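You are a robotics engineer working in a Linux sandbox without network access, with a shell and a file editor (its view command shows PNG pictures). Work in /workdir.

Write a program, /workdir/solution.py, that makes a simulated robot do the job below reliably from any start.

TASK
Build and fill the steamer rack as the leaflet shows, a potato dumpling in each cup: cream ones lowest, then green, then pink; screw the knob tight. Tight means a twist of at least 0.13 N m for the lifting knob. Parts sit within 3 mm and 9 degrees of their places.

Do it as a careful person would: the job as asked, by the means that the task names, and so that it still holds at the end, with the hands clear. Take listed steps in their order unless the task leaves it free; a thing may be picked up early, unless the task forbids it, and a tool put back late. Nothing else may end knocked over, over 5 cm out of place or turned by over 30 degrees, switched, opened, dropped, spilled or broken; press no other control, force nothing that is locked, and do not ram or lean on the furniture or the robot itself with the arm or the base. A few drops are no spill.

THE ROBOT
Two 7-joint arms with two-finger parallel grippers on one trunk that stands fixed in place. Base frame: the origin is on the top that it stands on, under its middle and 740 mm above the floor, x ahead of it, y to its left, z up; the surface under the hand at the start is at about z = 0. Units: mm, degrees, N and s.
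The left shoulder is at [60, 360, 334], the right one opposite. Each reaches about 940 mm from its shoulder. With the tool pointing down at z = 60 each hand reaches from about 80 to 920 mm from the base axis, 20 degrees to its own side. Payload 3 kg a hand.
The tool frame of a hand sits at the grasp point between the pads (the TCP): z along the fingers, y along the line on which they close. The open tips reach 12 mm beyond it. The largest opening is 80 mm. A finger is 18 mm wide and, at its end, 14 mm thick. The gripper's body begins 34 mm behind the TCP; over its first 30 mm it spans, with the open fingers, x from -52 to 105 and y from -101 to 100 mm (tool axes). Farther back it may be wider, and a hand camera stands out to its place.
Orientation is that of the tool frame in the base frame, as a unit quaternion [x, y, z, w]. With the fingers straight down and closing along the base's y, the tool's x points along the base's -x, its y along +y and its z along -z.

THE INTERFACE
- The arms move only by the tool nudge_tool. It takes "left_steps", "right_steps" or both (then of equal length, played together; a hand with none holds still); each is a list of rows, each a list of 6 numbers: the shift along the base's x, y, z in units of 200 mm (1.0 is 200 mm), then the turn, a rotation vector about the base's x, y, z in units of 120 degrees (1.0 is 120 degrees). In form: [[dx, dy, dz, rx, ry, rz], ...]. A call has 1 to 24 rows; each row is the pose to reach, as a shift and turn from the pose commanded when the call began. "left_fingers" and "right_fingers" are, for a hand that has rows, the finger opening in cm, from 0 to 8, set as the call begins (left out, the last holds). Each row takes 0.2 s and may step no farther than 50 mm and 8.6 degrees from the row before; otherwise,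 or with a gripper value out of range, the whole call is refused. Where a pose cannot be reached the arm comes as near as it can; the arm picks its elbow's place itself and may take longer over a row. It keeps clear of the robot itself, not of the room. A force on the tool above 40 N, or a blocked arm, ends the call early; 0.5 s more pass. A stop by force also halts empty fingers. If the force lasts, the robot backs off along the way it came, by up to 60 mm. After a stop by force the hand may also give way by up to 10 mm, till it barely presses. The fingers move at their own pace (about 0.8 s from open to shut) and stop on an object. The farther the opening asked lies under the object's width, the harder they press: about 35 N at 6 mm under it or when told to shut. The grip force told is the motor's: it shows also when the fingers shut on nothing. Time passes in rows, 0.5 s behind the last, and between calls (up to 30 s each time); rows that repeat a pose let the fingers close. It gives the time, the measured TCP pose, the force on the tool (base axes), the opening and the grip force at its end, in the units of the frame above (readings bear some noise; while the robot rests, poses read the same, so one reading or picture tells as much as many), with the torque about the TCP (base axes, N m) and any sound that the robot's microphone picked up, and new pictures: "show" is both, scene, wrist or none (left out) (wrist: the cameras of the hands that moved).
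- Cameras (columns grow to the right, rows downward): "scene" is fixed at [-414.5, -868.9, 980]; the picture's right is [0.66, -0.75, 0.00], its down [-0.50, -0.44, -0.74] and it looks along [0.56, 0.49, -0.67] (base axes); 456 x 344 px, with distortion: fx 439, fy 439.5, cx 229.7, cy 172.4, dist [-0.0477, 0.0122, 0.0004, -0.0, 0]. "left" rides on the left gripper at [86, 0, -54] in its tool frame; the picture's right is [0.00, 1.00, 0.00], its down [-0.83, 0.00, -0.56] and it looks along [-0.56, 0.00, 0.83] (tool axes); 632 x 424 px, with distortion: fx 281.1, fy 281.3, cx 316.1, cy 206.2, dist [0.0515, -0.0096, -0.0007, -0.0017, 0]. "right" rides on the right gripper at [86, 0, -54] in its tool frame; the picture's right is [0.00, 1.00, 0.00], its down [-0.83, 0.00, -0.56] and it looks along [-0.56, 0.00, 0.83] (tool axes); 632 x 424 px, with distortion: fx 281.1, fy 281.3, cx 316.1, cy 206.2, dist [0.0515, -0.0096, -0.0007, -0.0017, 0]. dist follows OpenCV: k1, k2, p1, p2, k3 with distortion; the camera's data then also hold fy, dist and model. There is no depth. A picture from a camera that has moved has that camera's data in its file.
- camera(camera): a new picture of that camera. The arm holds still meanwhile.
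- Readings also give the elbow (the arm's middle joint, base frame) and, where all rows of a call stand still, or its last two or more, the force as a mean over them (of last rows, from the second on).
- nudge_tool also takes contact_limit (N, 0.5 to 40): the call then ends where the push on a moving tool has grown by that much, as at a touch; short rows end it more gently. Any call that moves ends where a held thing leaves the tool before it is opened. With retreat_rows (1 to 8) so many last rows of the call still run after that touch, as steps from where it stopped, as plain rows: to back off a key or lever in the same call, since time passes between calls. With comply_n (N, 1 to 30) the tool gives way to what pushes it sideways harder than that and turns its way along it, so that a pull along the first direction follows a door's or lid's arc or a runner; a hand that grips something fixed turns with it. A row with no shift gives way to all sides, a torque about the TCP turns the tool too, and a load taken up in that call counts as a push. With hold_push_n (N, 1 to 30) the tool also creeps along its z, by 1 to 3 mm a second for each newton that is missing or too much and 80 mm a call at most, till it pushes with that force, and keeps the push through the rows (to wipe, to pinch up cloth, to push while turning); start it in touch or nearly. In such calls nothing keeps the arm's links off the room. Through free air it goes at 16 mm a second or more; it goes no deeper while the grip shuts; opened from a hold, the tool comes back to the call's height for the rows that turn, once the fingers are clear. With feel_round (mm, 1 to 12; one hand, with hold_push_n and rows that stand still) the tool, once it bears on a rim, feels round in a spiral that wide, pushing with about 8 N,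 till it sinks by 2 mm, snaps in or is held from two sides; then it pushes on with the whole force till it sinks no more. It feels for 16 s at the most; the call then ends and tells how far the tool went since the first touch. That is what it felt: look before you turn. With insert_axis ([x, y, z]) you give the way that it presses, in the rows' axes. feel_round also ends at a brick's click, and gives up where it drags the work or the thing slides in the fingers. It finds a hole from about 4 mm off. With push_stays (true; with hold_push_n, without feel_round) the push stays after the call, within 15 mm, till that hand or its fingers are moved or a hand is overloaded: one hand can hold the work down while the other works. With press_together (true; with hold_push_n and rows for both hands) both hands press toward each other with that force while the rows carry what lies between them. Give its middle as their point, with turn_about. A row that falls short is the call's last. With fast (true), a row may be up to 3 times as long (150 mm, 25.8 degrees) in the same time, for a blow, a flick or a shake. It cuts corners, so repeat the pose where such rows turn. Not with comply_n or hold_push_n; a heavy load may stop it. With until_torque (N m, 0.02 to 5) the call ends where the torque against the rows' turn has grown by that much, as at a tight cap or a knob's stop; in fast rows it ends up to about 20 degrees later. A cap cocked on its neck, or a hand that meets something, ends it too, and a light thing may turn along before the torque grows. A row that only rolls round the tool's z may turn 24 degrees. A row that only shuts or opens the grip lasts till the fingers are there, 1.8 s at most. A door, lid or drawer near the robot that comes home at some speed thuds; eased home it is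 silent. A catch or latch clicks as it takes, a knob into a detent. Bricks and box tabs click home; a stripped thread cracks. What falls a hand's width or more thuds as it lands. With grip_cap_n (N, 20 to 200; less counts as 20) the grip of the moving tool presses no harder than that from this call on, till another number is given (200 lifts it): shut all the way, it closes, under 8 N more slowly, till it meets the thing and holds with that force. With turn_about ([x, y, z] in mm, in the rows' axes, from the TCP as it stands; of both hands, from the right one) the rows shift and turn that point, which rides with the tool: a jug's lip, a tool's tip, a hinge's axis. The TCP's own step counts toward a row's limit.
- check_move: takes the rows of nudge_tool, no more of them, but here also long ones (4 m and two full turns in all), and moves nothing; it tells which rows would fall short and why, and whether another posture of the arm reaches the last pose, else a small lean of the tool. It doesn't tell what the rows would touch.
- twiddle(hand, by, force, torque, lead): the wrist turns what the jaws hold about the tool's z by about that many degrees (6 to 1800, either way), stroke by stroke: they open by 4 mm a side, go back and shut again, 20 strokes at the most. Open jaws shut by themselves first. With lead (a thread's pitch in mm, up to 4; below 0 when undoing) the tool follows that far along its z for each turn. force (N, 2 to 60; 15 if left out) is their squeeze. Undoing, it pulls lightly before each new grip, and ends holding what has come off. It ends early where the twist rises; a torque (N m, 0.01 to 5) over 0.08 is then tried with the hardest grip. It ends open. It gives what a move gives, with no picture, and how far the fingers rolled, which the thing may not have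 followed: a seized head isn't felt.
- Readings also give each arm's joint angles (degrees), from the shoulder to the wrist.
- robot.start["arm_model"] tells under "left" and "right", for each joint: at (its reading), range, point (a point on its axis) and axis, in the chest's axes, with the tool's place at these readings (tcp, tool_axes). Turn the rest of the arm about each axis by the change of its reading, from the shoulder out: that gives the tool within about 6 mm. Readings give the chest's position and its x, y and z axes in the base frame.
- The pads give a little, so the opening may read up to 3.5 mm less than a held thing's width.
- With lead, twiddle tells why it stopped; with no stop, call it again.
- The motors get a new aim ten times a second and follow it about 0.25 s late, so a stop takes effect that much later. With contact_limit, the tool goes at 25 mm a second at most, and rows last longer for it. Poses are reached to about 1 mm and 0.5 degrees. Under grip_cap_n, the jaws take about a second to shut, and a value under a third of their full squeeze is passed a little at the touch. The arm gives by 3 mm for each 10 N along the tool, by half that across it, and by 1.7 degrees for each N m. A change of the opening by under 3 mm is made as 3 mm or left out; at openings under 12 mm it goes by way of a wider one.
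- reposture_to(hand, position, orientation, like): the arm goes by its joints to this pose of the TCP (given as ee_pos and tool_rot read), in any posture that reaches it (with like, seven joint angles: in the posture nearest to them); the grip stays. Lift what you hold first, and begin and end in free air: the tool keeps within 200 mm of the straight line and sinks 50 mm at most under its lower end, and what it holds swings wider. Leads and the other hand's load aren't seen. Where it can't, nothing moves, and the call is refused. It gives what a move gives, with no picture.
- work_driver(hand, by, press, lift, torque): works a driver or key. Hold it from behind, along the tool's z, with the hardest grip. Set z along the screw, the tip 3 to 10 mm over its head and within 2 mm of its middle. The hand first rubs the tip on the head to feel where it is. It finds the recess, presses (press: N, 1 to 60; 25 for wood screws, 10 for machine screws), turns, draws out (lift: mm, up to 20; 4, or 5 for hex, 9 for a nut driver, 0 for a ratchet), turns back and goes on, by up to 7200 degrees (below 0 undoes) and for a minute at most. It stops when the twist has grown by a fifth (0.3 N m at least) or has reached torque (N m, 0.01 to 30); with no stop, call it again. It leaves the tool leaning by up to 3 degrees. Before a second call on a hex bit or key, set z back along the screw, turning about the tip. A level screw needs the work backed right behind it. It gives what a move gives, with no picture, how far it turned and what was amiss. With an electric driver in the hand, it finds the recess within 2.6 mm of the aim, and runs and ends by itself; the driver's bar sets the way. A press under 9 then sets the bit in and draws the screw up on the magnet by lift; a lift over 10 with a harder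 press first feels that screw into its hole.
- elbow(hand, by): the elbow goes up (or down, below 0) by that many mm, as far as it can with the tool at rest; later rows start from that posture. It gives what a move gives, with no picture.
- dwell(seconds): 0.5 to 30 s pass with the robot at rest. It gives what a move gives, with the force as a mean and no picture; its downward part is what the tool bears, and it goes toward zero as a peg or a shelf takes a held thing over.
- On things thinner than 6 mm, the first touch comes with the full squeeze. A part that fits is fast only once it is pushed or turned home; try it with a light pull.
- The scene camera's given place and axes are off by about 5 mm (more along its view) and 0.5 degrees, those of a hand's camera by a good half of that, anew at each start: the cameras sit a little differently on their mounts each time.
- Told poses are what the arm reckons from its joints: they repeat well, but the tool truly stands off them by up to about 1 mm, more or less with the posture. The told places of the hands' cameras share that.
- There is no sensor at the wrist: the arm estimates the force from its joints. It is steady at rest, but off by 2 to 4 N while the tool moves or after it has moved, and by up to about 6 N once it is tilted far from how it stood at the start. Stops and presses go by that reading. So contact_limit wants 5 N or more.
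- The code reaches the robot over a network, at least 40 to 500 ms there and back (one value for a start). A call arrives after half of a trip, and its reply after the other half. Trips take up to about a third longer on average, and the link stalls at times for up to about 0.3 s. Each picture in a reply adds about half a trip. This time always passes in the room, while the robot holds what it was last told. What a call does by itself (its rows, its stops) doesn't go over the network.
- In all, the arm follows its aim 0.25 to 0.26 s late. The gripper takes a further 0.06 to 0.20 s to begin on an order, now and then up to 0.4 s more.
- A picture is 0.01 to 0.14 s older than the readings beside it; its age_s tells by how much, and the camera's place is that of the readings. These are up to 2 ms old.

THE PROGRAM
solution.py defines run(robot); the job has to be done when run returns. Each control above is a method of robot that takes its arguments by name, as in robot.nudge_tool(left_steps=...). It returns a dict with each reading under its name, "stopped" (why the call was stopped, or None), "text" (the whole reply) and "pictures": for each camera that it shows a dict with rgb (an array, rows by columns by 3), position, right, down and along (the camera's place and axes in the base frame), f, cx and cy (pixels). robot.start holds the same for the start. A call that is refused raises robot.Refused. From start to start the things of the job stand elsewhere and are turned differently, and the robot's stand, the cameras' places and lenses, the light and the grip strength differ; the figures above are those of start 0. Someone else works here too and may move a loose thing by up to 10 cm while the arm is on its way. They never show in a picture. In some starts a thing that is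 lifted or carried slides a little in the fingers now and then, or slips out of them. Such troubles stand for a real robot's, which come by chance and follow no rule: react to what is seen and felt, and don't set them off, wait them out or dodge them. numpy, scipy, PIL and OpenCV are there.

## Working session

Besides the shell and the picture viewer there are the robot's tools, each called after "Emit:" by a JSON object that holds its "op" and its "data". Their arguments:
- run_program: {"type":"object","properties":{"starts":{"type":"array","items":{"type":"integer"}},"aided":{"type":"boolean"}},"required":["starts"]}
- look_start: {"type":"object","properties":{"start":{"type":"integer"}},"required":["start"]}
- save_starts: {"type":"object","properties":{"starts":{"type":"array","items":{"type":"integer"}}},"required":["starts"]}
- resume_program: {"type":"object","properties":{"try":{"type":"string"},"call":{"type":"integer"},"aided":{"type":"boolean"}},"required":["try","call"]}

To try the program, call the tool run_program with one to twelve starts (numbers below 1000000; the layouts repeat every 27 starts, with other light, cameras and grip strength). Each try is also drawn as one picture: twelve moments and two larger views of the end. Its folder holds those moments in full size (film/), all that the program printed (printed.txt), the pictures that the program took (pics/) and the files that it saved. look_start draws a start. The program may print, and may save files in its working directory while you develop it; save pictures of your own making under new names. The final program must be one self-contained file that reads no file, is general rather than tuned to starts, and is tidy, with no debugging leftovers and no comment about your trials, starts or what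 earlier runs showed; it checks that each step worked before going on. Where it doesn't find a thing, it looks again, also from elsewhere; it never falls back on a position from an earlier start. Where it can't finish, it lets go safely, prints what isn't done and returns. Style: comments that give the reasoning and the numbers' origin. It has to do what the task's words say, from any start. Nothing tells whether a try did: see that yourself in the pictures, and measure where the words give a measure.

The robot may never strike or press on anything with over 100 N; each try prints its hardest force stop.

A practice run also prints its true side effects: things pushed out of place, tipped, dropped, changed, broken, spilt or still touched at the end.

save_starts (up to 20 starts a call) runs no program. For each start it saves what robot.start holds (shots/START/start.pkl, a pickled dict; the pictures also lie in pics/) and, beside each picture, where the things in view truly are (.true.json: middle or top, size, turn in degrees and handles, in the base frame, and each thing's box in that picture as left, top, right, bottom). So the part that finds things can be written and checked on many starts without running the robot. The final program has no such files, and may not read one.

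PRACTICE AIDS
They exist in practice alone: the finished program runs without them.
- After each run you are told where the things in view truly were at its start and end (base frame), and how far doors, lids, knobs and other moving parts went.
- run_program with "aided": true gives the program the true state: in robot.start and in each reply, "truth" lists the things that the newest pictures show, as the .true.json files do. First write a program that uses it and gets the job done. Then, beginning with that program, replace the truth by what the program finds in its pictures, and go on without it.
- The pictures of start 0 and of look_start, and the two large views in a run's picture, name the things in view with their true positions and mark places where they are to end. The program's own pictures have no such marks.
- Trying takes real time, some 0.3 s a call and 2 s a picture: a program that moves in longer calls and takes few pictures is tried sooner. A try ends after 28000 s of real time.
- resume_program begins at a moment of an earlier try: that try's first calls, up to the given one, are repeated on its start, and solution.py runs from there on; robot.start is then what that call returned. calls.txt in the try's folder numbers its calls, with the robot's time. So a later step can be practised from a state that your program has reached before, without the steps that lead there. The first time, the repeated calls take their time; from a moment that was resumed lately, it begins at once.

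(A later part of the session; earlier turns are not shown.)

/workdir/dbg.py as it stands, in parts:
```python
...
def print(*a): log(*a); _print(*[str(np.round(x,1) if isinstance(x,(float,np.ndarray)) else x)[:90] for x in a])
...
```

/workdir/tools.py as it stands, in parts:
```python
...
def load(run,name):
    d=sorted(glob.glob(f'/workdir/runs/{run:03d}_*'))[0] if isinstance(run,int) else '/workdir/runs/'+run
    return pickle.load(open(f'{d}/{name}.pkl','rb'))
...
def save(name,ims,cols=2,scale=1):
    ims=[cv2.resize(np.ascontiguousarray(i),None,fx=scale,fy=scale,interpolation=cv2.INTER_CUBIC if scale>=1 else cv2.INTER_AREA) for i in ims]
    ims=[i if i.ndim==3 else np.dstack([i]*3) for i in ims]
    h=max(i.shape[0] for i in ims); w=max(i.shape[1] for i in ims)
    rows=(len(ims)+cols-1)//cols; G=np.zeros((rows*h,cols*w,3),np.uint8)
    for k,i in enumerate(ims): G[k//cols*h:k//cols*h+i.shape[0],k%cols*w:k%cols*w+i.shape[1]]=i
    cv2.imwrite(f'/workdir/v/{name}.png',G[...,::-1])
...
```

Emit:
{"op": "run_program", "data": {"starts": [313,314,315,316,317,318,319,320,321,322,323,324]}}

```text
start 313: the program ran to its end; ended at 1537 s after 829 calls; force stops 0; side effects: none; picture: runs/081_start313/film.png
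truly, at the start (base frame, mm): steamer foot middle [321.0, -235.0, 94.0], turned -88.0 degrees; plain dumpling middle [210.0, -574.0, 25.0], turned -101.0 degrees; plain dumpling middle [351.0, -601.0, 25.0], turned -101.0 degrees; plain dumpling middle [280.0, -588.0, 25.0], turned -101.0 degrees; plain dumpling middle [235.0, -440.0, 25.0], turned -101.0 degrees; steamer tray middle [226.0, -25.0, 9.0], turned -97.0 degrees; spacer tube middle [223.0, -147.0, 14.0], turned -94.0 degrees; spinach dumpling middle [364.0, -534.0, 25.0], turned -101.0 degrees; spinach dumpling middle [390.0, -401.0, 25.0], turned -101.0 degrees; spinach dumpling middle [223.0, -507.0, 25.0], turned -101.0 degrees; spinach dumpling middle [293.0, -521.0, 25.0], turned -101.0 degrees; steamer tray middle [464.0, -65.0, 9.0], turned -92.0 degrees; spacer tube middle [216.0, -195.0, 14.0], turned -75.0 degrees; beet dumpling middle [306.0, -454.0, 25.0], turned -101.0 degrees; beet dumpling middle [377.0, -468.0, 25.0], turned -101.0 degrees; beet dumpling middle [248.0, -374.0, 25.0], turned -101.0 degrees
truly, at the end (base frame, mm): steamer tray middle [395.0, -237.0, 79.0], turned -70.0 degrees; steamer tray middle [395.0, -238.0, 33.0], turned -160.0 degrees; beet dumpling middle [352.0, -219.0, 133.0], turned 9.0 degrees; beet dumpling middle [414.0, -196.0, 133.0], turned -53.0 degrees; steamer tray middle [395.0, -238.0, 125.0], turned -70.0 degrees; drip cover middle [395.0, -238.0, 169.0], turned -162.0 degrees; lifting knob middle [395.0, -238.0, 190.0], turned -135.0 degrees; steamer leaflet middle [684.0, -192.0, 133.0], turned -90.0 degrees

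start 314: the program ran to its end; ended at 1530 s after 807 calls; force stops 0; side effects: none; picture: runs/081_start314/film.png
truly, at the start (base frame, mm): steamer foot middle [329.0, -236.0, 94.0], turned -97.0 degrees; plain dumpling middle [239.0, -597.0, 25.0], turned -84.0 degrees; plain dumpling middle [382.0, -581.0, 25.0], turned -84.0 degrees; plain dumpling middle [311.0, -589.0, 25.0], turned -84.0 degrees; plain dumpling middle [224.0, -462.0, 25.0], turned -84.0 degrees; steamer tray middle [263.0, -35.0, 9.0], turned -91.0 degrees; spinach dumpling middle [375.0, -513.0, 25.0], turned -84.0 degrees; spinach dumpling middle [360.0, -378.0, 25.0], turned -84.0 degrees; spinach dumpling middle [232.0, -529.0, 25.0], turned -84.0 degrees; spinach dumpling middle [303.0, -521.0, 25.0], turned -84.0 degrees; steamer tray middle [454.0, -26.0, 9.0], turned -111.0 degrees; beet dumpling middle [296.0, -454.0, 25.0], turned -84.0 degrees; beet dumpling middle [367.0, -446.0, 25.0], turned -84.0 degrees; beet dumpling middle [217.0, -394.0, 25.0], turned -84.0 degrees; beet dumpling middle [288.0, -386.0, 25.0], turned -84.0 degrees; steamer tray middle [273.0, 194.0, 9.0], turned -75.0 degrees
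truly, at the end (base frame, mm): steamer foot middle [362.0, -193.0, 94.0], turned -61.0 degrees; plain dumpling middle [348.0, -238.0, 41.0], turned -126.0 degrees; steamer tray middle [362.0, -193.0, 33.0], turned -151.0 degrees; spinach dumpling middle [349.0, -239.0, 87.0], turned -137.0 degrees; steamer tray middle [362.0, -193.0, 79.0], turned -151.0 degrees; steamer tray middle [362.0, -193.0, 125.0], turned -61.0 degrees; drip cover middle [362.0, -193.0, 169.0], turned -63.0 degrees; lifting knob middle [362.0, -193.0, 190.0], turned 131.0 degrees; steamer leaflet middle [695.0, -226.0, 133.0], turned -92.0 degrees

start 315: the program ran to its end; ended at 1438 s after 838 calls; force stops 0; side effects: none; picture: runs/081_start315/film.png
truly, at the start (base frame, mm): steamer foot middle [370.0, -237.0, 94.0], turned -87.0 degrees; plain dumpling middle [230.0, -582.0, 25.0], turned -90.0 degrees; plain dumpling middle [374.0, -583.0, 25.0], turned -90.0 degrees; plain dumpling middle [302.0, -582.0, 25.0], turned -90.0 degrees; plain dumpling middle [230.0, -446.0, 25.0], turned -90.0 degrees; steamer tray middle [275.0, -20.0, 9.0], turned -82.0 degrees; spacer tube middle [163.0, -180.0, 14.0], turned -99.0 degrees; spinach dumpling middle [374.0, -515.0, 25.0], turned -90.0 degrees; spinach dumpling middle [374.0, -379.0, 25.0], turned -90.0 degrees; spinach dumpling middle [230.0, -514.0, 25.0], turned -90.0 degrees; spinach dumpling middle [302.0, -514.0, 25.0], turned -90.0 degrees; steamer tray middle [458.0, -10.0, 9.0], turned -98.0 degrees; spacer tube middle [245.0, -195.0, 14.0], turned -79.0 degrees; beet dumpling middle [302.0, -446.0, 25.0], turned -90.0 degrees; beet dumpling middle [374.0, -447.0, 25.0], turned -90.0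 degrees; beet dumpling middle [230.0, -378.0, 25.0], turned -90.0 degrees
truly, at the end (base frame, mm): steamer foot middle [389.0, -200.0, 94.0], turned -64.0 degrees; plain dumpling middle [372.0, -244.0, 41.0], turned -110.0 degrees; steamer tray middle [389.0, -200.0, 79.0], turned -154.0 degrees; spinach dumpling middle [344.0, -185.0, 87.0], turned -19.0 degrees; spinach dumpling middle [373.0, -244.0, 87.0], turned -141.0 degrees; spinach dumpling middle [433.0, -215.0, 87.0], turned -60.0 degrees; steamer tray middle [388.0, -200.0, 33.0], turned -154.0 degrees; beet dumpling middle [434.0, -214.0, 133.0], turned -66.0 degrees; beet dumpling middle [374.0, -245.0, 133.0], turned -160.0 degrees; beet dumpling middle [344.0, -185.0, 133.0], turned 39.0 degrees; steamer tray middle [388.0, -200.0, 125.0], turned -63.0 degrees; drip cover middle [388.0, -200.0, 169.0], turned -155.0 degrees; lifting knob middle [389.0, -200.0, 190.0], turned -94.0 degrees; steamer leaflet middle [677.0, -317.0, 133.0], turned -93.0 degrees
Looking again: a move was cut short: stopped in row 5 (right hand): the held thing left the tool; the commanded pose is now the measured one

start 316: the program ran to its end; ended at 2963 s after 1732 calls; force stops 0; side effects: none; picture: runs/081_start316/film.png
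truly, at the start (base frame, mm): steamer foot middle [373.0, -229.0, 94.0], turned -84.0 degrees; plain dumpling middle [250.0, -615.0, 25.0], turned -70.0 degrees; plain dumpling middle [385.0, -566.0, 25.0], turned -70.0 degrees; plain dumpling middle [318.0, -591.0, 25.0], turned -70.0 degrees; plain dumpling middle [203.0, -488.0, 25.0], turned -70.0 degrees; steamer tray middle [246.0, -15.0, 9.0], turned -88.0 degrees; spacer tube middle [242.0, -142.0, 14.0], turned -100.0 degrees; spinach dumpling middle [362.0, -502.0, 25.0], turned -70.0 degrees; spinach dumpling middle [315.0, -374.0, 25.0], turned -70.0 degrees; spinach dumpling middle [227.0, -552.0, 25.0], turned -70.0 degrees; spinach dumpling middle [294.0, -527.0, 25.0], turned -70.0 degrees; steamer tray middle [458.0, -12.0, 9.0], turned -102.0 degrees; spacer tube middle [179.0, -214.0, 14.0], turned -60.0 degrees; beet dumpling middle [271.0, -463.0, 25.0], turned -70.0 degrees; beet dumpling middle [338.0, -438.0, 25.0], turned -70.0 degrees; beet dumpling middle [180.0, -424.0, 25.0], turned -70.0 degrees
truly, at the end (base frame, mm): steamer foot middle [396.0, -219.0, 94.0], turned -67.0 degrees; plain dumpling middle [378.0, -263.0, 42.0], turned -113.0 degrees; steamer tray middle [396.0, -219.0, 33.0], turned -66.0 degrees; spinach dumpling middle [413.0, -175.0, 88.0], turned -42.0 degrees; spinach dumpling middle [352.0, -201.0, 88.0], turned 12.0 degrees; spinach dumpling middle [378.0, -262.0, 88.0], turned -106.0 degrees; spinach dumpling middle [440.0, -236.0, 88.0], turned -122.0 degrees; steamer tray middle [221.0, 82.0, 9.0], turned -180.0 degrees; spacer tube middle [396.0, -219.0, 102.0], turned -20.0 degrees; beet dumpling middle [271.0, -463.0, 25.0], turned -70.0 degrees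; beet dumpling middle [338.0, -438.0, 25.0], turned -70.0 degrees; beet dumpling middle [180.0, -424.0, 24.0], turned -70.0 degrees; beet dumpling middle [247.0, -399.0, 24.0], turned -70.0 degrees; steamer tray middle [396.0, -219.0, 79.0], turned -67.0 degrees; spacer tube middle [485.0, -475.0, 14.0], turned 83.0 degrees; drip cover middle [468.0, 169.0, 7.0], turned -85.0 degrees
Looking again: a move was cut short: stopped in row 7 (right hand): the held thing left the tool; the commanded pose is now the measured one
Looking again: the fingers missed the tray
Looking again: a move was cut short: stopped in row 6 (right hand): the held thing left the tool; the commanded pose is now the measured one
Looking again: the tray did not lie flat
Looking again: the knob is not where it seemed to be
Looking again: the tray did not lie flat
Looking again: the tray did not lie flat
Looking again: the tray did not lie flat
Looking again: the tray did not lie flat
Looking again: the tray did not lie flat
Looking again: there is no clear way
Looking again: there is no clear way
Looking again: there is no clear way
Looking again: there is no clear way
Looking again: there is no clear way
Not done: the leaflet's steps from the tray on.

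start 317: the program ran to its end; ended at 1503 s after 859 calls; force stops 0; side effects: none; picture: runs/081_start317/film.png
truly, at the start (base frame, mm): steamer foot middle [386.0, -217.0, 94.0], turned -103.0 degrees; plain dumpling middle [229.0, -582.0, 25.0], turned -93.0 degrees; plain dumpling middle [373.0, -590.0, 25.0], turned -93.0 degrees; plain dumpling middle [301.0, -586.0, 25.0], turned -93.0 degrees; plain dumpling middle [236.0, -446.0, 25.0], turned -93.0 degrees; steamer tray middle [246.0, -22.0, 9.0], turned -93.0 degrees; spacer tube middle [247.0, -149.0, 14.0], turned -72.0 degrees; spinach dumpling middle [376.0, -522.0, 25.0], turned -93.0 degrees; spinach dumpling middle [384.0, -386.0, 25.0], turned -93.0 degrees; spinach dumpling middle [233.0, -514.0, 25.0], turned -93.0 degrees; spinach dumpling middle [305.0, -518.0, 25.0], turned -93.0 degrees; steamer tray middle [473.0, -7.0, 9.0], turned -92.0 degrees; spacer tube middle [217.0, -200.0, 14.0], turned -98.0 degrees; beet dumpling middle [308.0, -450.0, 25.0], turned -93.0 degrees; beet dumpling middle [380.0, -454.0, 25.0], turned -93.0 degrees; beet dumpling middle [240.0, -378.0, 25.0], turned -93.0 degrees
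truly, at the end (base frame, mm): steamer foot middle [405.0, -213.0, 94.0], turned -67.0 degrees; plain dumpling middle [387.0, -256.0, 41.0], turned -140.0 degrees; plain dumpling middle [362.0, -196.0, 41.0], turned 36.0 degrees; plain dumpling middle [449.0, -231.0, 41.0], turned -16.0 degrees; steamer tray middle [405.0, -214.0, 79.0], turned -157.0 degrees; spacer tube middle [405.0, -213.0, 148.0], turned -102.0 degrees; spinach dumpling middle [362.0, -196.0, 87.0], turned -24.0 degrees; spinach dumpling middle [387.0, -256.0, 87.0], turned -142.0 degrees; spinach dumpling middle [448.0, -231.0, 87.0], turned -65.0 degrees; steamer tray middle [405.0, -213.0, 33.0], turned -157.0 degrees; beet dumpling middle [387.0, -256.0, 133.0], turned -158.0 degrees; beet dumpling middle [361.0, -196.0, 133.0], turned 12.0 degrees; beet dumpling middle [449.0, -231.0, 133.0], turned -50.0 degrees; steamer tray middle [405.0, -213.0, 125.0], turned -67.0 degrees; drip cover middle [405.0, -213.0, 169.0], turned -157.0 degrees; lifting knob middle [405.0, -213.0, 190.0], turned -111.0 degrees
Looking again: the rack has been moved

start 318: the program ran to its end; ended at 1710 s after 1058 calls; force stops 0; side effects: none; picture: runs/081_start318/film.png
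truly, at the start (base frame, mm): steamer foot middle [361.0, -192.0, 94.0], turned -88.0 degrees; plain dumpling middle [217.0, -616.0, 25.0], turned -90.0 degrees; plain dumpling middle [361.0, -616.0, 25.0], turned -90.0 degrees; plain dumpling middle [289.0, -616.0, 25.0], turned -90.0 degrees; plain dumpling middle [217.0, -480.0, 25.0], turned -90.0 degrees; steamer tray middle [275.0, -20.0, 9.0], turned -82.0 degrees; spacer tube middle [199.0, -149.0, 14.0], turned -76.0 degrees; spinach dumpling middle [361.0, -548.0, 25.0], turned -90.0 degrees; spinach dumpling middle [361.0, -412.0, 25.0], turned -90.0 degrees; spinach dumpling middle [217.0, -548.0, 25.0], turned -90.0 degrees; spinach dumpling middle [289.0, -548.0, 25.0], turned -90.0 degrees; steamer tray middle [460.0, -10.0, 9.0], turned -104.0 degrees; spacer tube middle [249.0, -145.0, 14.0], turned -106.0 degrees; beet dumpling middle [289.0, -480.0, 25.0], turned -90.0 degrees; beet dumpling middle [361.0, -480.0, 25.0], turned -90.0 degrees; beet dumpling middle [217.0, -412.0, 25.0], turned -90.0 degrees
truly, at the end (base frame, mm): steamer foot middle [363.0, -193.0, 94.0], turned -61.0 degrees; plain dumpling middle [319.0, -180.0, 41.0], turned -96.0 degrees; plain dumpling middle [377.0, -148.0, 41.0], turned -37.0 degrees; steamer tray middle [363.0, -193.0, 33.0], turned -151.0 degrees; spinach dumpling middle [376.0, -147.0, 87.0], turned 29.0 degrees; spinach dumpling middle [318.0, -181.0, 87.0], turned 12.0 degrees; steamer tray middle [363.0, -193.0, 79.0], turned -151.0 degrees; beet dumpling middle [377.0, -148.0, 133.0], turned -38.0 degrees; beet dumpling middle [318.0, -180.0, 133.0], turned 17.0 degrees; steamer tray middle [364.0, -193.0, 125.0], turned -61.0 degrees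; drip cover middle [363.0, -193.0, 169.0], turned -151.0 degrees; lifting knob middle [363.0, -193.0, 190.0], turned -139.0 degrees; steamer leaflet middle [691.0, -173.0, 133.0], turned -87.0 degrees
Looking again: the cream dumpling is not in the fingers as it was
Looking again: the cream dumpling is not where it was
Looking again: a move was cut short: stopped in row 6 (right hand): the held thing left the tool; the commanded pose is now the measured one

start 319: the program ran to its end; ended at 1569 s after 805 calls; force stops 0; side effects: none; picture: runs/081_start319/film.png
truly, at the start (base frame, mm): steamer foot middle [375.0, -206.0, 94.0], turned -93.0 degrees; plain dumpling middle [367.0, -610.0, 25.0], turned -99.0 degrees; plain dumpling middle [296.0, -599.0, 25.0], turned -99.0 degrees; plain dumpling middle [245.0, -453.0, 25.0], turned -99.0 degrees; steamer tray middle [228.0, -17.0, 9.0], turned -85.0 degrees; spacer tube middle [181.0, -155.0, 14.0], turned -66.0 degrees; spinach dumpling middle [377.0, -543.0, 25.0], turned -99.0 degrees; spinach dumpling middle [398.0, -408.0, 25.0], turned -99.0 degrees; spinach dumpling middle [235.0, -521.0, 25.0], turned -99.0 degrees; spinach dumpling middle [306.0, -532.0, 25.0], turned -99.0 degrees; steamer tray middle [453.0, -23.0, 9.0], turned -100.0 degrees; spacer tube middle [249.0, -215.0, 14.0], turned -82.0 degrees; beet dumpling middle [316.0, -464.0, 25.0], turned -99.0 degrees; beet dumpling middle [388.0, -475.0, 25.0], turned -99.0 degrees; beet dumpling middle [256.0, -386.0, 25.0], turned -99.0 degrees; beet dumpling middle [327.0, -397.0, 25.0], turned -99.0 degrees
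truly, at the end (base frame, mm): steamer foot middle [396.0, -218.0, 94.0], turned -68.0 degrees; plain dumpling middle [353.0, -202.0, 41.0], turned -50.0 degrees; steamer tray middle [396.0, -219.0, 79.0], turned -67.0 degrees; spinach dumpling middle [414.0, -175.0, 87.0], turned -75.0 degrees; spinach dumpling middle [353.0, -202.0, 87.0], turned -7.0 degrees; steamer tray middle [397.0, -219.0, 33.0], turned -157.0 degrees; beet dumpling middle [353.0, -202.0, 133.0], turned 11.0 degrees; beet dumpling middle [413.0, -175.0, 133.0], turned -43.0 degrees; beet dumpling middle [378.0, -262.0, 133.0], turned -170.0 degrees; steamer tray middle [396.0, -219.0, 125.0], turned -67.0 degrees; drip cover middle [397.0, -219.0, 169.0], turned -68.0 degrees; lifting knob middle [396.0, -218.0, 190.0], turned -167.0 degrees; steamer leaflet middle [706.0, -103.0, 133.0], turned -88.0 degrees

start 320: the program ran to its end; ended at 1412 s after 860 calls; force stops 0; side effects: none; picture: runs/081_start320/film.png
truly, at the start (base frame, mm): steamer foot middle [387.0, -215.0, 94.0], turned -114.0 degrees; plain dumpling middle [267.0, -606.0, 25.0], turned -80.0 degrees; plain dumpling middle [409.0, -582.0, 25.0], turned -80.0 degrees; plain dumpling middle [338.0, -594.0, 25.0], turned -80.0 degrees; plain dumpling middle [244.0, -472.0, 25.0], turned -80.0 degrees; steamer tray middle [237.0, -25.0, 9.0], turned -97.0 degrees; spacer tube middle [174.0, -229.0, 14.0], turned -88.0 degrees; spinach dumpling middle [398.0, -515.0, 25.0], turned -80.0 degrees; spinach dumpling middle [375.0, -381.0, 25.0], turned -80.0 degrees; spinach dumpling middle [256.0, -539.0, 25.0], turned -80.0 degrees; spinach dumpling middle [327.0, -527.0, 25.0], turned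 -80.0 degrees; steamer tray middle [424.0, -18.0, 9.0], turned -90.0 degrees; spacer tube middle [246.0, -191.0, 14.0], turned -81.0 degrees; beet dumpling middle [315.0, -460.0, 25.0], turned -80.0 degrees; beet dumpling middle [386.0, -448.0, 25.0], turned -80.0 degrees; beet dumpling middle [233.0, -405.0, 25.0], turned -80.0 degrees
truly, at the end (base frame, mm): steamer foot middle [404.0, -214.0, 94.0], turned -67.0 degrees; plain dumpling middle [385.0, -257.0, 41.0], turned -139.0 degrees; plain dumpling middle [359.0, -197.0, 41.0], turned 41.0 degrees; plain dumpling middle [447.0, -232.0, 41.0], turned -27.0 degrees; steamer tray middle [404.0, -214.0, 79.0], turned -67.0 degrees; spinach dumpling middle [360.0, -196.0, 87.0], turned -12.0 degrees; spinach dumpling middle [386.0, -257.0, 87.0], turned -136.0 degrees; spinach dumpling middle [448.0, -231.0, 87.0], turned -65.0 degrees; steamer tray middle [404.0, -213.0, 33.0], turned -157.0 degrees; beet dumpling middle [361.0, -196.0, 133.0], turned 23.0 degrees; beet dumpling middle [386.0, -258.0, 133.0], turned -142.0 degrees; beet dumpling middle [447.0, -232.0, 133.0], turned -52.0 degrees; steamer tray middle [404.0, -214.0, 125.0], turned -67.0 degrees; spacer tube middle [404.0, -214.0, 148.0], turned -103.0 degrees; drip cover middle [404.0, -214.0, 169.0], turned -158.0 degrees; lifting knob middle [404.0, -214.0, 190.0], turned -98.0 degrees
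Looking again: the rack has been moved

start 321: the program ran to its end; ended at 1514 s after 926 calls; force stops 0; side effects: none; picture: runs/081_start321/film.png
truly, at the start (base frame, mm): steamer foot middle [357.0, -237.0, 94.0], turned -95.0 degrees; plain dumpling middle [261.0, -571.0, 25.0], turned -89.0 degrees; plain dumpling middle [405.0, -569.0, 25.0], turned -89.0 degrees; plain dumpling middle [333.0, -570.0, 25.0], turned -89.0 degrees; plain dumpling middle [260.0, -435.0, 25.0], turned -89.0 degrees; steamer tray middle [258.0, -27.0, 9.0], turned -97.0 degrees; spacer tube middle [200.0, -157.0, 14.0], turned -84.0 degrees; spinach dumpling middle [404.0, -501.0, 25.0], turned -89.0 degrees; spinach dumpling middle [403.0, -365.0, 25.0], turned -89.0 degrees; spinach dumpling middle [260.0, -503.0, 25.0], turned -89.0 degrees; spinach dumpling middle [332.0, -502.0, 25.0], turned -89.0 degrees; steamer tray middle [472.0, -6.0, 9.0], turned -88.0 degrees; spacer tube middle [192.0, -218.0, 14.0], turned -93.0 degrees; beet dumpling middle [332.0, -434.0, 25.0], turned -89.0 degrees; beet dumpling middle [404.0, -433.0, 25.0], turned -89.0 degrees; beet dumpling middle [259.0, -367.0, 25.0], turned -89.0 degrees
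truly, at the end (base frame, mm): steamer foot middle [363.0, -191.0, 94.0], turned -61.0 degrees; plain dumpling middle [377.0, -147.0, 41.0], turned 37.0 degrees; plain dumpling middle [318.0, -179.0, 41.0], turned 45.0 degrees; steamer tray middle [362.0, -192.0, 33.0], turned -152.0 degrees; spinach dumpling middle [317.0, -179.0, 87.0], turned -37.0 degrees; spinach dumpling middle [375.0, -146.0, 87.0], turned -38.0 degrees; steamer tray middle [362.0, -192.0, 79.0], turned -151.0 degrees; beet dumpling middle [317.0, -179.0, 133.0], turned 12.0 degrees; beet dumpling middle [376.0, -146.0, 133.0], turned -43.0 degrees; beet dumpling middle [349.0, -237.0, 133.0], turned -137.0 degrees; steamer tray middle [363.0, -192.0, 125.0], turned -61.0 degrees; drip cover middle [363.0, -192.0, 169.0], turned -151.0 degrees; lifting knob middle [363.0, -191.0, 190.0], turned -168.0 degrees; steamer leaflet middle [698.0, -123.0, 133.0], turned -90.0 degrees
Looking again: the tube is not where it was

start 322: the program ran to its end; ended at 1709 s after 861 calls; force stops 0; side effects: none; picture: runs/081_start322/film.png
truly, at the start (base frame, mm): steamer foot middle [384.0, -230.0, 94.0], turned -88.0 degrees; plain dumpling middle [219.0, -607.0, 25.0], turned -93.0 degrees; plain dumpling middle [363.0, -614.0, 25.0], turned -93.0 degrees; plain dumpling middle [291.0, -610.0, 25.0], turned -93.0 degrees; plain dumpling middle [227.0, -471.0, 25.0], turned -93.0 degrees; steamer tray middle [256.0, -25.0, 9.0], turned -86.0 degrees; spinach dumpling middle [367.0, -546.0, 25.0], turned -93.0 degrees; spinach dumpling middle [374.0, -411.0, 25.0], turned -93.0 degrees; spinach dumpling middle [223.0, -539.0, 25.0], turned -93.0 degrees; spinach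 dumpling middle [295.0, -543.0, 25.0], turned -93.0 degrees; steamer tray middle [447.0, -34.0, 9.0], turned -101.0 degrees; beet dumpling middle [299.0, -475.0, 25.0], turned -93.0 degrees; beet dumpling middle [370.0, -478.0, 25.0], turned -93.0 degrees; beet dumpling middle [230.0, -403.0, 25.0], turned -93.0 degrees; beet dumpling middle [302.0, -407.0, 25.0], turned -93.0 degrees; steamer tray middle [261.0, 178.0, 9.0], turned -69.0 degrees
truly, at the end (base frame, mm): steamer foot middle [404.0, -237.0, 94.0], turned -70.0 degrees; plain dumpling middle [383.0, -279.0, 41.0], turned -125.0 degrees; steamer tray middle [403.0, -236.0, 79.0], turned -70.0 degrees; spinach dumpling middle [383.0, -278.0, 87.0], turned -147.0 degrees; steamer tray middle [404.0, -237.0, 33.0], turned -160.0 degrees; beet dumpling middle [361.0, -216.0, 133.0], turned 7.0 degrees; beet dumpling middle [383.0, -279.0, 133.0], turned -155.0 degrees; beet dumpling middle [445.0, -256.0, 133.0], turned -94.0 degrees; steamer tray middle [403.0, -236.0, 125.0], turned -70.0 degrees; drip cover middle [403.0, -237.0, 169.0], turned -159.0 degrees; lifting knob middle [404.0, -237.0, 190.0], turned -106.0 degrees; steamer leaflet middle [688.0, -106.0, 133.0], turned -92.0 degrees
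Looking again: the knob is not where it seemed to be

start 323: the program ran to its end; ended at 1570 s after 812 calls; force stops 0; side effects: none; picture: runs/081_start323/film.png
truly, at the start (base frame, mm): steamer foot middle [329.0, -200.0, 94.0], turned -90.0 degrees; plain dumpling middle [272.0, -580.0, 25.0], turned -70.0 degrees; plain dumpling middle [408.0, -531.0, 25.0], turned -70.0 degrees; plain dumpling middle [340.0, -555.0, 25.0], turned -70.0 degrees; plain dumpling middle [226.0, -453.0, 25.0], turned -70.0 degrees; steamer tray middle [275.0, -20.0, 9.0], turned -82.0 degrees; spacer tube middle [197.0, -139.0, 14.0], turned -77.0 degrees; spinach dumpling middle [384.0, -467.0, 25.0], turned -70.0 degrees; spinach dumpling middle [337.0, -339.0, 25.0], turned -70.0 degrees; spinach dumpling middle [317.0, -492.0, 25.0], turned -70.0 degrees; steamer tray middle [460.0, -10.0, 9.0], turned -104.0 degrees; spacer tube middle [230.0, -189.0, 14.0], turned -83.0 degrees; beet dumpling middle [293.0, -428.0, 25.0], turned -70.0 degrees; beet dumpling middle [361.0, -403.0, 25.0], turned -70.0 degrees; beet dumpling middle [202.0, -389.0, 25.0], turned -70.0 degrees; beet dumpling middle [270.0, -364.0, 25.0], turned -70.0 degrees
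truly, at the end (base frame, mm): plain dumpling middle [334.0, -167.0, 41.0], turned 50.0 degrees; steamer tray middle [379.0, -182.0, 79.0], turned -154.0 degrees; spinach dumpling middle [334.0, -166.0, 87.0], turned 7.0 degrees; steamer tray middle [379.0, -182.0, 33.0], turned -154.0 degrees; beet dumpling middle [395.0, -139.0, 133.0], turned -15.0 degrees; beet dumpling middle [336.0, -167.0, 133.0], turned 33.0 degrees; steamer tray middle [379.0, -183.0, 125.0], turned -64.0 degrees; drip cover middle [379.0, -183.0, 169.0], turned -153.0 degrees; lifting knob middle [379.0, -182.0, 190.0], turned -118.0 degrees; steamer leaflet middle [691.0, -222.0, 133.0], turned -84.0 degrees

start 324: the program ran to its end; ended at 1429 s after 797 calls; force stops 0; side effects: none; picture: runs/081_start324/film.png
truly, at the start (base frame, mm): steamer foot middle [384.0, -209.0, 94.0], turned -96.0 degrees; plain dumpling middle [233.0, -556.0, 25.0], turned -93.0 degrees; plain dumpling middle [377.0, -563.0, 25.0], turned -93.0 degrees; plain dumpling middle [305.0, -559.0, 25.0], turned -93.0 degrees; plain dumpling middle [240.0, -420.0, 25.0], turned -93.0 degrees; steamer tray middle [253.0, -23.0, 9.0], turned -80.0 degrees; spacer tube middle [209.0, -146.0, 14.0], turned -120.0 degrees; spinach dumpling middle [380.0, -495.0, 25.0], turned -93.0 degrees; spinach dumpling middle [387.0, -359.0, 25.0], turned -93.0 degrees; spinach dumpling middle [237.0, -488.0, 25.0], turned -93.0 degrees; spinach dumpling middle [309.0, -492.0, 25.0], turned -93.0 degrees; steamer tray middle [459.0, -21.0, 9.0], turned -95.0 degrees; spacer tube middle [203.0, -202.0, 14.0], turned -116.0 degrees; beet dumpling middle [312.0, -424.0, 25.0], turned -93.0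 degrees; beet dumpling middle [384.0, -427.0, 25.0], turned -93.0 degrees; beet dumpling middle [243.0, -352.0, 25.0], turned -93.0 degrees
truly, at the end (base frame, mm): steamer tray middle [388.0, -199.0, 79.0], turned -64.0 degrees; steamer tray middle [388.0, -200.0, 33.0], turned -154.0 degrees; beet dumpling middle [343.0, -186.0, 133.0], turned 25.0 degrees; beet dumpling middle [403.0, -155.0, 133.0], turned -48.0 degrees; steamer tray middle [388.0, -200.0, 125.0], turned -64.0 degrees; drip cover middle [388.0, -200.0, 169.0], turned -154.0 degrees; lifting knob middle [388.0, -200.0, 190.0], turned -55.0 degrees; steamer leaflet middle [686.0, -309.0, 133.0], turned -96.0 degrees
```

```bash
cd /workdir && md5sum solution.py final_081.py && ls runs/081_start316/film && python3 - <<'EOF'
import json,glob,os
fs=sorted(glob.glob('runs/081_start316/pics/*_right.json'),key=lambda f:int(os.path.basename(f).split('_')[0]))
calls=[l.split()[:2] for l in open('runs/081_start316/calls.txt') if 'camera' in l]
print(len(fs),len(calls))
out=[]
for k,f in enumerate(fs[1:]):
    d=json.load(open(f)); 
    if 105<=k<=215: out.append(f"{os.path.basename(f).split('_')[0]}/c{calls[k][0]} {','.join(str(round(x)) for x in d['position'])}")
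print('; '.join(out))
EOF
```

```text
24039e8b2732f1ee975a23737dadd28d  solution.py
24039e8b2732f1ee975a23737dadd28d  final_081.py
00_0s.png
01_79s.png
02_133s.png
03_276s.png
04_539s.png
05_742s.png
06_1019s.png
07_1256s.png
08_1719s.png
09_2353s.png
10_2609s.png
11_2963s.png
445 444
465/c416 330,-556,151; 475/c426 332,-555,154; 479/c430 366,-202,311; 481/c432 365,-202,169; 489/c439 365,-201,179; 493/c443 199,-592,150; 505/c454 201,-592,153; 509/c458 360,-210,311; 511/c460 361,-210,169; 518/c467 360,-211,179; 521/c470 262,-580,150; 532/c480 265,-581,154; 536/c484 381,-249,311; 538/c486 380,-248,169; 545/c493 380,-249,179; 549/c497 168,-472,160; 566/c513 168,-471,162; 570/c517 405,-248,320; 572/c519 404,-249,178; 578/c525 403,-249,188; 581/c528 398,-220,401; 585/c531 414,-176,159; 589/c535 355,-201,160; 594/c540 376,-263,160; 598/c544 441,-237,160; 601/c547 417,-239,272; 604/c550 413,-198,273; 607/c553 373,-209,272; 612/c558 211,180,154; 616/c562 213,175,153; 622/c567 212,173,156; 627/c572 378,-226,320; 631/c576 378,-226,299; 633/c578 377,-226,290; 640/c585 415,-212,331; 645/c590 174,-233,153; 651/c595 173,-230,156; 655/c599 403,-235,320; 658/c602 402,-234,298; 668/c612 402,-235,290; 674/c618 455,-345,291; 679/c622 305,-508,150; 689/c632 308,-505,154; 693/c636 366,-204,311; 695/c638 366,-201,215; 703/c646 366,-202,226; 706/c649 240,-517,151; 717/c659 241,-516,154; 720/c662 412,-187,311; 722/c664 412,-187,215; 728/c670 413,-188,225; 731/c673 181,-520,152; 741/c683 182,-520,153; 744/c686 359,-209,311; 747/c688 360,-209,215; 753/c694 359,-210,225; 756/c697 267,-403,152; 772/c713 267,-401,154; 775/c716 380,-248,311; 777/c718 380,-248,215; 786/c726 380,-248,225; 789/c729 398,-220,401; 792/c732 415,-176,206; 796/c736 354,-200,206; 801/c741 375,-262,206; 805/c745 440,-238,206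; 808/c748 417,-240,273; 811/c751 413,-198,273; 814/c754 372,-209,272; 819/c759 458,-32,153; 823/c763 477,-16,153; 840/c779 398,-220,401; 843/c782 416,-239,273; 846/c785 413,-198,273; 849/c788 373,-209,272; 852/c791 415,-213,331; 856/c795 416,-176,205; 860/c799 354,-200,206; 865/c804 376,-261,206; 869/c808 442,-238,206; 872/c811 416,-432,425; 875/c814 416,-132,426; 879/c817 417,167,425; 882/c820 501,-98,197; 885/c823 564,-241,181; 889/c827 426,-200,148; 893/c831 398,-220,402; 896/c834 416,-239,273; 899/c837 413,-197,273; 902/c840 373,-209,272; 905/c843 416,-212,331; 909/c847 415,-176,206; 913/c851 356,-201,206; 918/c856 377,-262,206; 922/c860 441,-238,206; 925/c863 374,60,419; 929/c866 373,-241,420; 932/c869 373,-540,421; 935/c872 370,-555,419; 938/c875 369,-255,419; 941/c878 369,44,419; 944/c881 512,53,401; 947/c884 510,-247,401; 950/c887 512,-547,402; 953/c890 416,-523,425; 956/c893 416,-222,425; 959/c896 416,77,425; 963/c900 223,388,198; 968/c904 222,390,197; 971/c907 416,-240,272; 974/c910 412,-198,272
```

View /workdir/runs/081_start316/film.png

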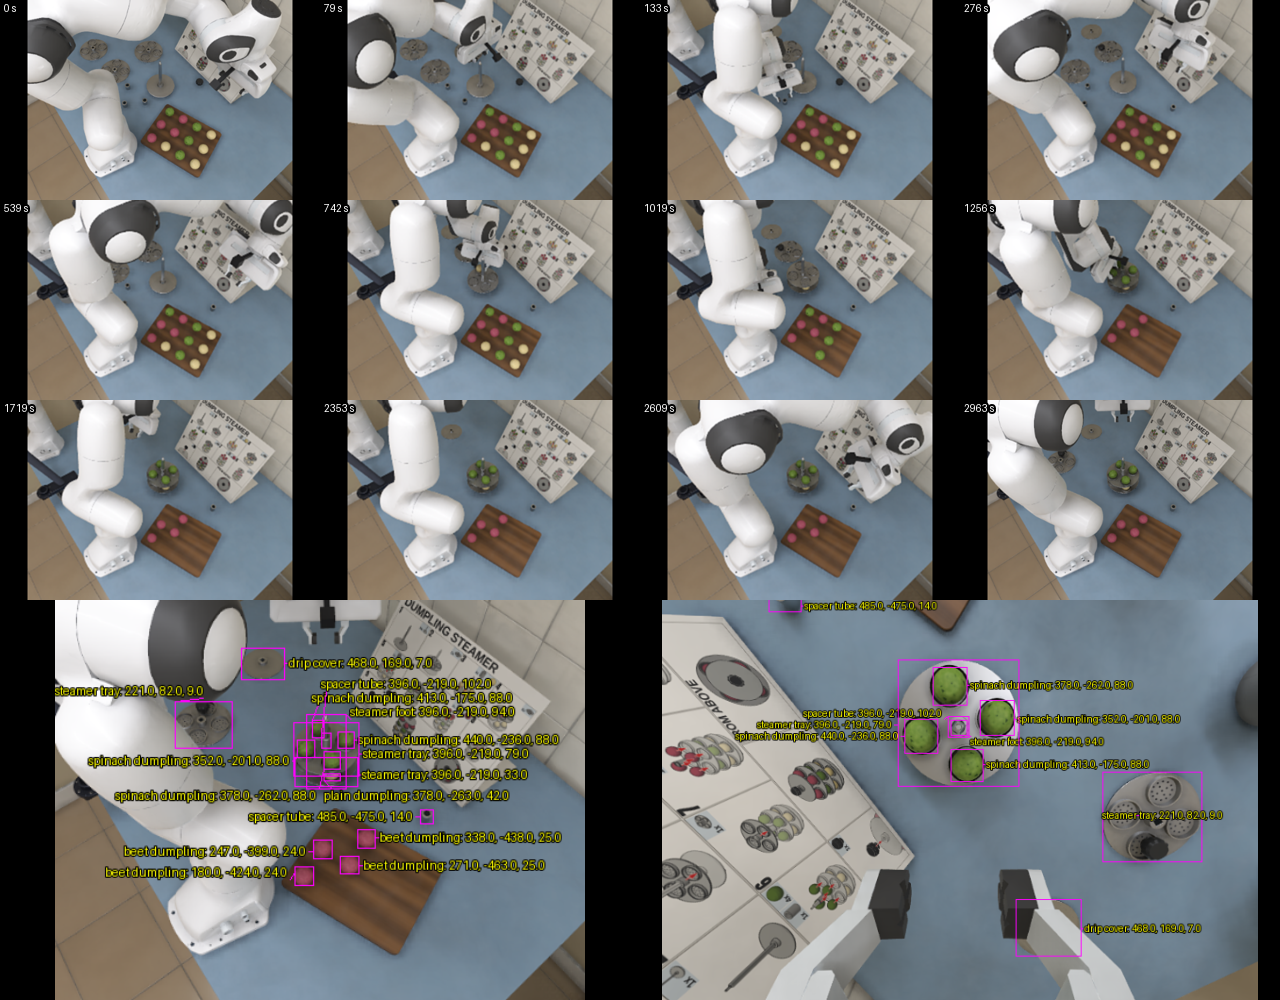

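```bash
cd /workdir && python3 - <<'EOF'
import json,glob,os
from PIL import Image, ImageDraw
fs=sorted(glob.glob('runs/081_start316/pics/*_right.json'),key=lambda f:int(os.path.basename(f).split('_')[0]))
calls=[l.split()[:2] for l in open('runs/081_start316/calls.txt') if 'camera' in l]
out=[]
for k,f in enumerate(fs[1:]):
    d=json.load(open(f)); 
    if k<=75: out.append(f"{os.path.basename(f).split('_')[0]}/c{calls[k][0]} {','.join(str(round(x)) for x in d['position'])}")
print('; '.join(out))
def sheet(ns,name):
    im=Image.new('RGB',(632*2,424*((len(ns)+1)//2)))
    for i,n in enumerate(ns):
        p=Image.open(f'runs/081_start316/pics/{n:03d}_right.png'); ImageDraw.Draw(p).text((4,4),str(n),fill='yellow'); im.paste(p,(632*(i%2),424*(i//2)))
    im.save(name)
sheet([819,823,879,963],'v/a.png')
EOF
```

```text
005/c4 417,-430,424; 008/c7 418,-131,424; 013/c11 418,168,424; 018/c15 456,-14,190; 022/c18 420,-83,173; 026/c21 461,-14,190; 030/c24 394,-250,273; 034/c27 392,-209,272; 037/c30 352,-220,272; 043/c35 492,-259,131; 049/c40 565,-402,132; 055/c44 457,-367,132; 060/c48 383,-314,280; 072/c57 417,-238,272; 075/c60 412,-198,272; 078/c63 373,-208,273; 082/c66 264,-262,156; 087/c70 228,-182,198; 092/c74 330,-312,197; 115/c92 475,-427,149; 120/c96 481,-553,131; 123/c99 562,-498,132; 129/c104 456,-306,132; 135/c109 599,-375,132; 138/c112 470,-426,182; 156/c128 397,-219,401; 160/c131 416,-238,273; 163/c134 413,-198,272; 166/c137 372,-208,272; 169/c140 416,-213,330; 173/c143 416,-433,426; 176/c146 416,-132,425; 179/c149 416,166,425; 183/c152 374,150,421; 186/c155 373,-150,420; 189/c158 373,-451,420; 193/c161 370,-465,418; 196/c164 369,-165,419; 199/c167 369,136,418; 203/c170 511,-158,402; 206/c173 512,-457,401; 210/c176 415,-238,273; 213/c179 413,-198,272; 216/c182 372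,-209,272; 223/c188 458,-33,153; 227/c192 454,-30,154; 236/c200 398,-220,401; 239/c203 416,-239,273; 242/c206 412,-198,272; 245/c209 373,-209,272; 248/c212 415,-212,331; 251/c215 373,59,420; 255/c218 374,-241,420; 258/c221 374,-541,420; 261/c224 369,-555,419; 264/c227 369,-255,418; 267/c230 369,45,419; 271/c233 512,52,401; 274/c236 511,-248,402; 277/c239 511,-547,401; 280/c242 417,-523,425; 284/c245 416,-222,425; 287/c248 416,77,425; 291/c251 220,391,198; 294/c254 220,391,197; 297/c257 417,-239,272; 300/c260 413,-198,273; 303/c263 373,-208,272; 307/c267 246,-34,153; 313/c272 248,-34,156; 320/c279 398,-220,401; 323/c282 416,-239,272; 326/c285 412,-198,272; 330/c288 373,-209,272; 333/c291 415,-212,331; 336/c294 369,45,419
```

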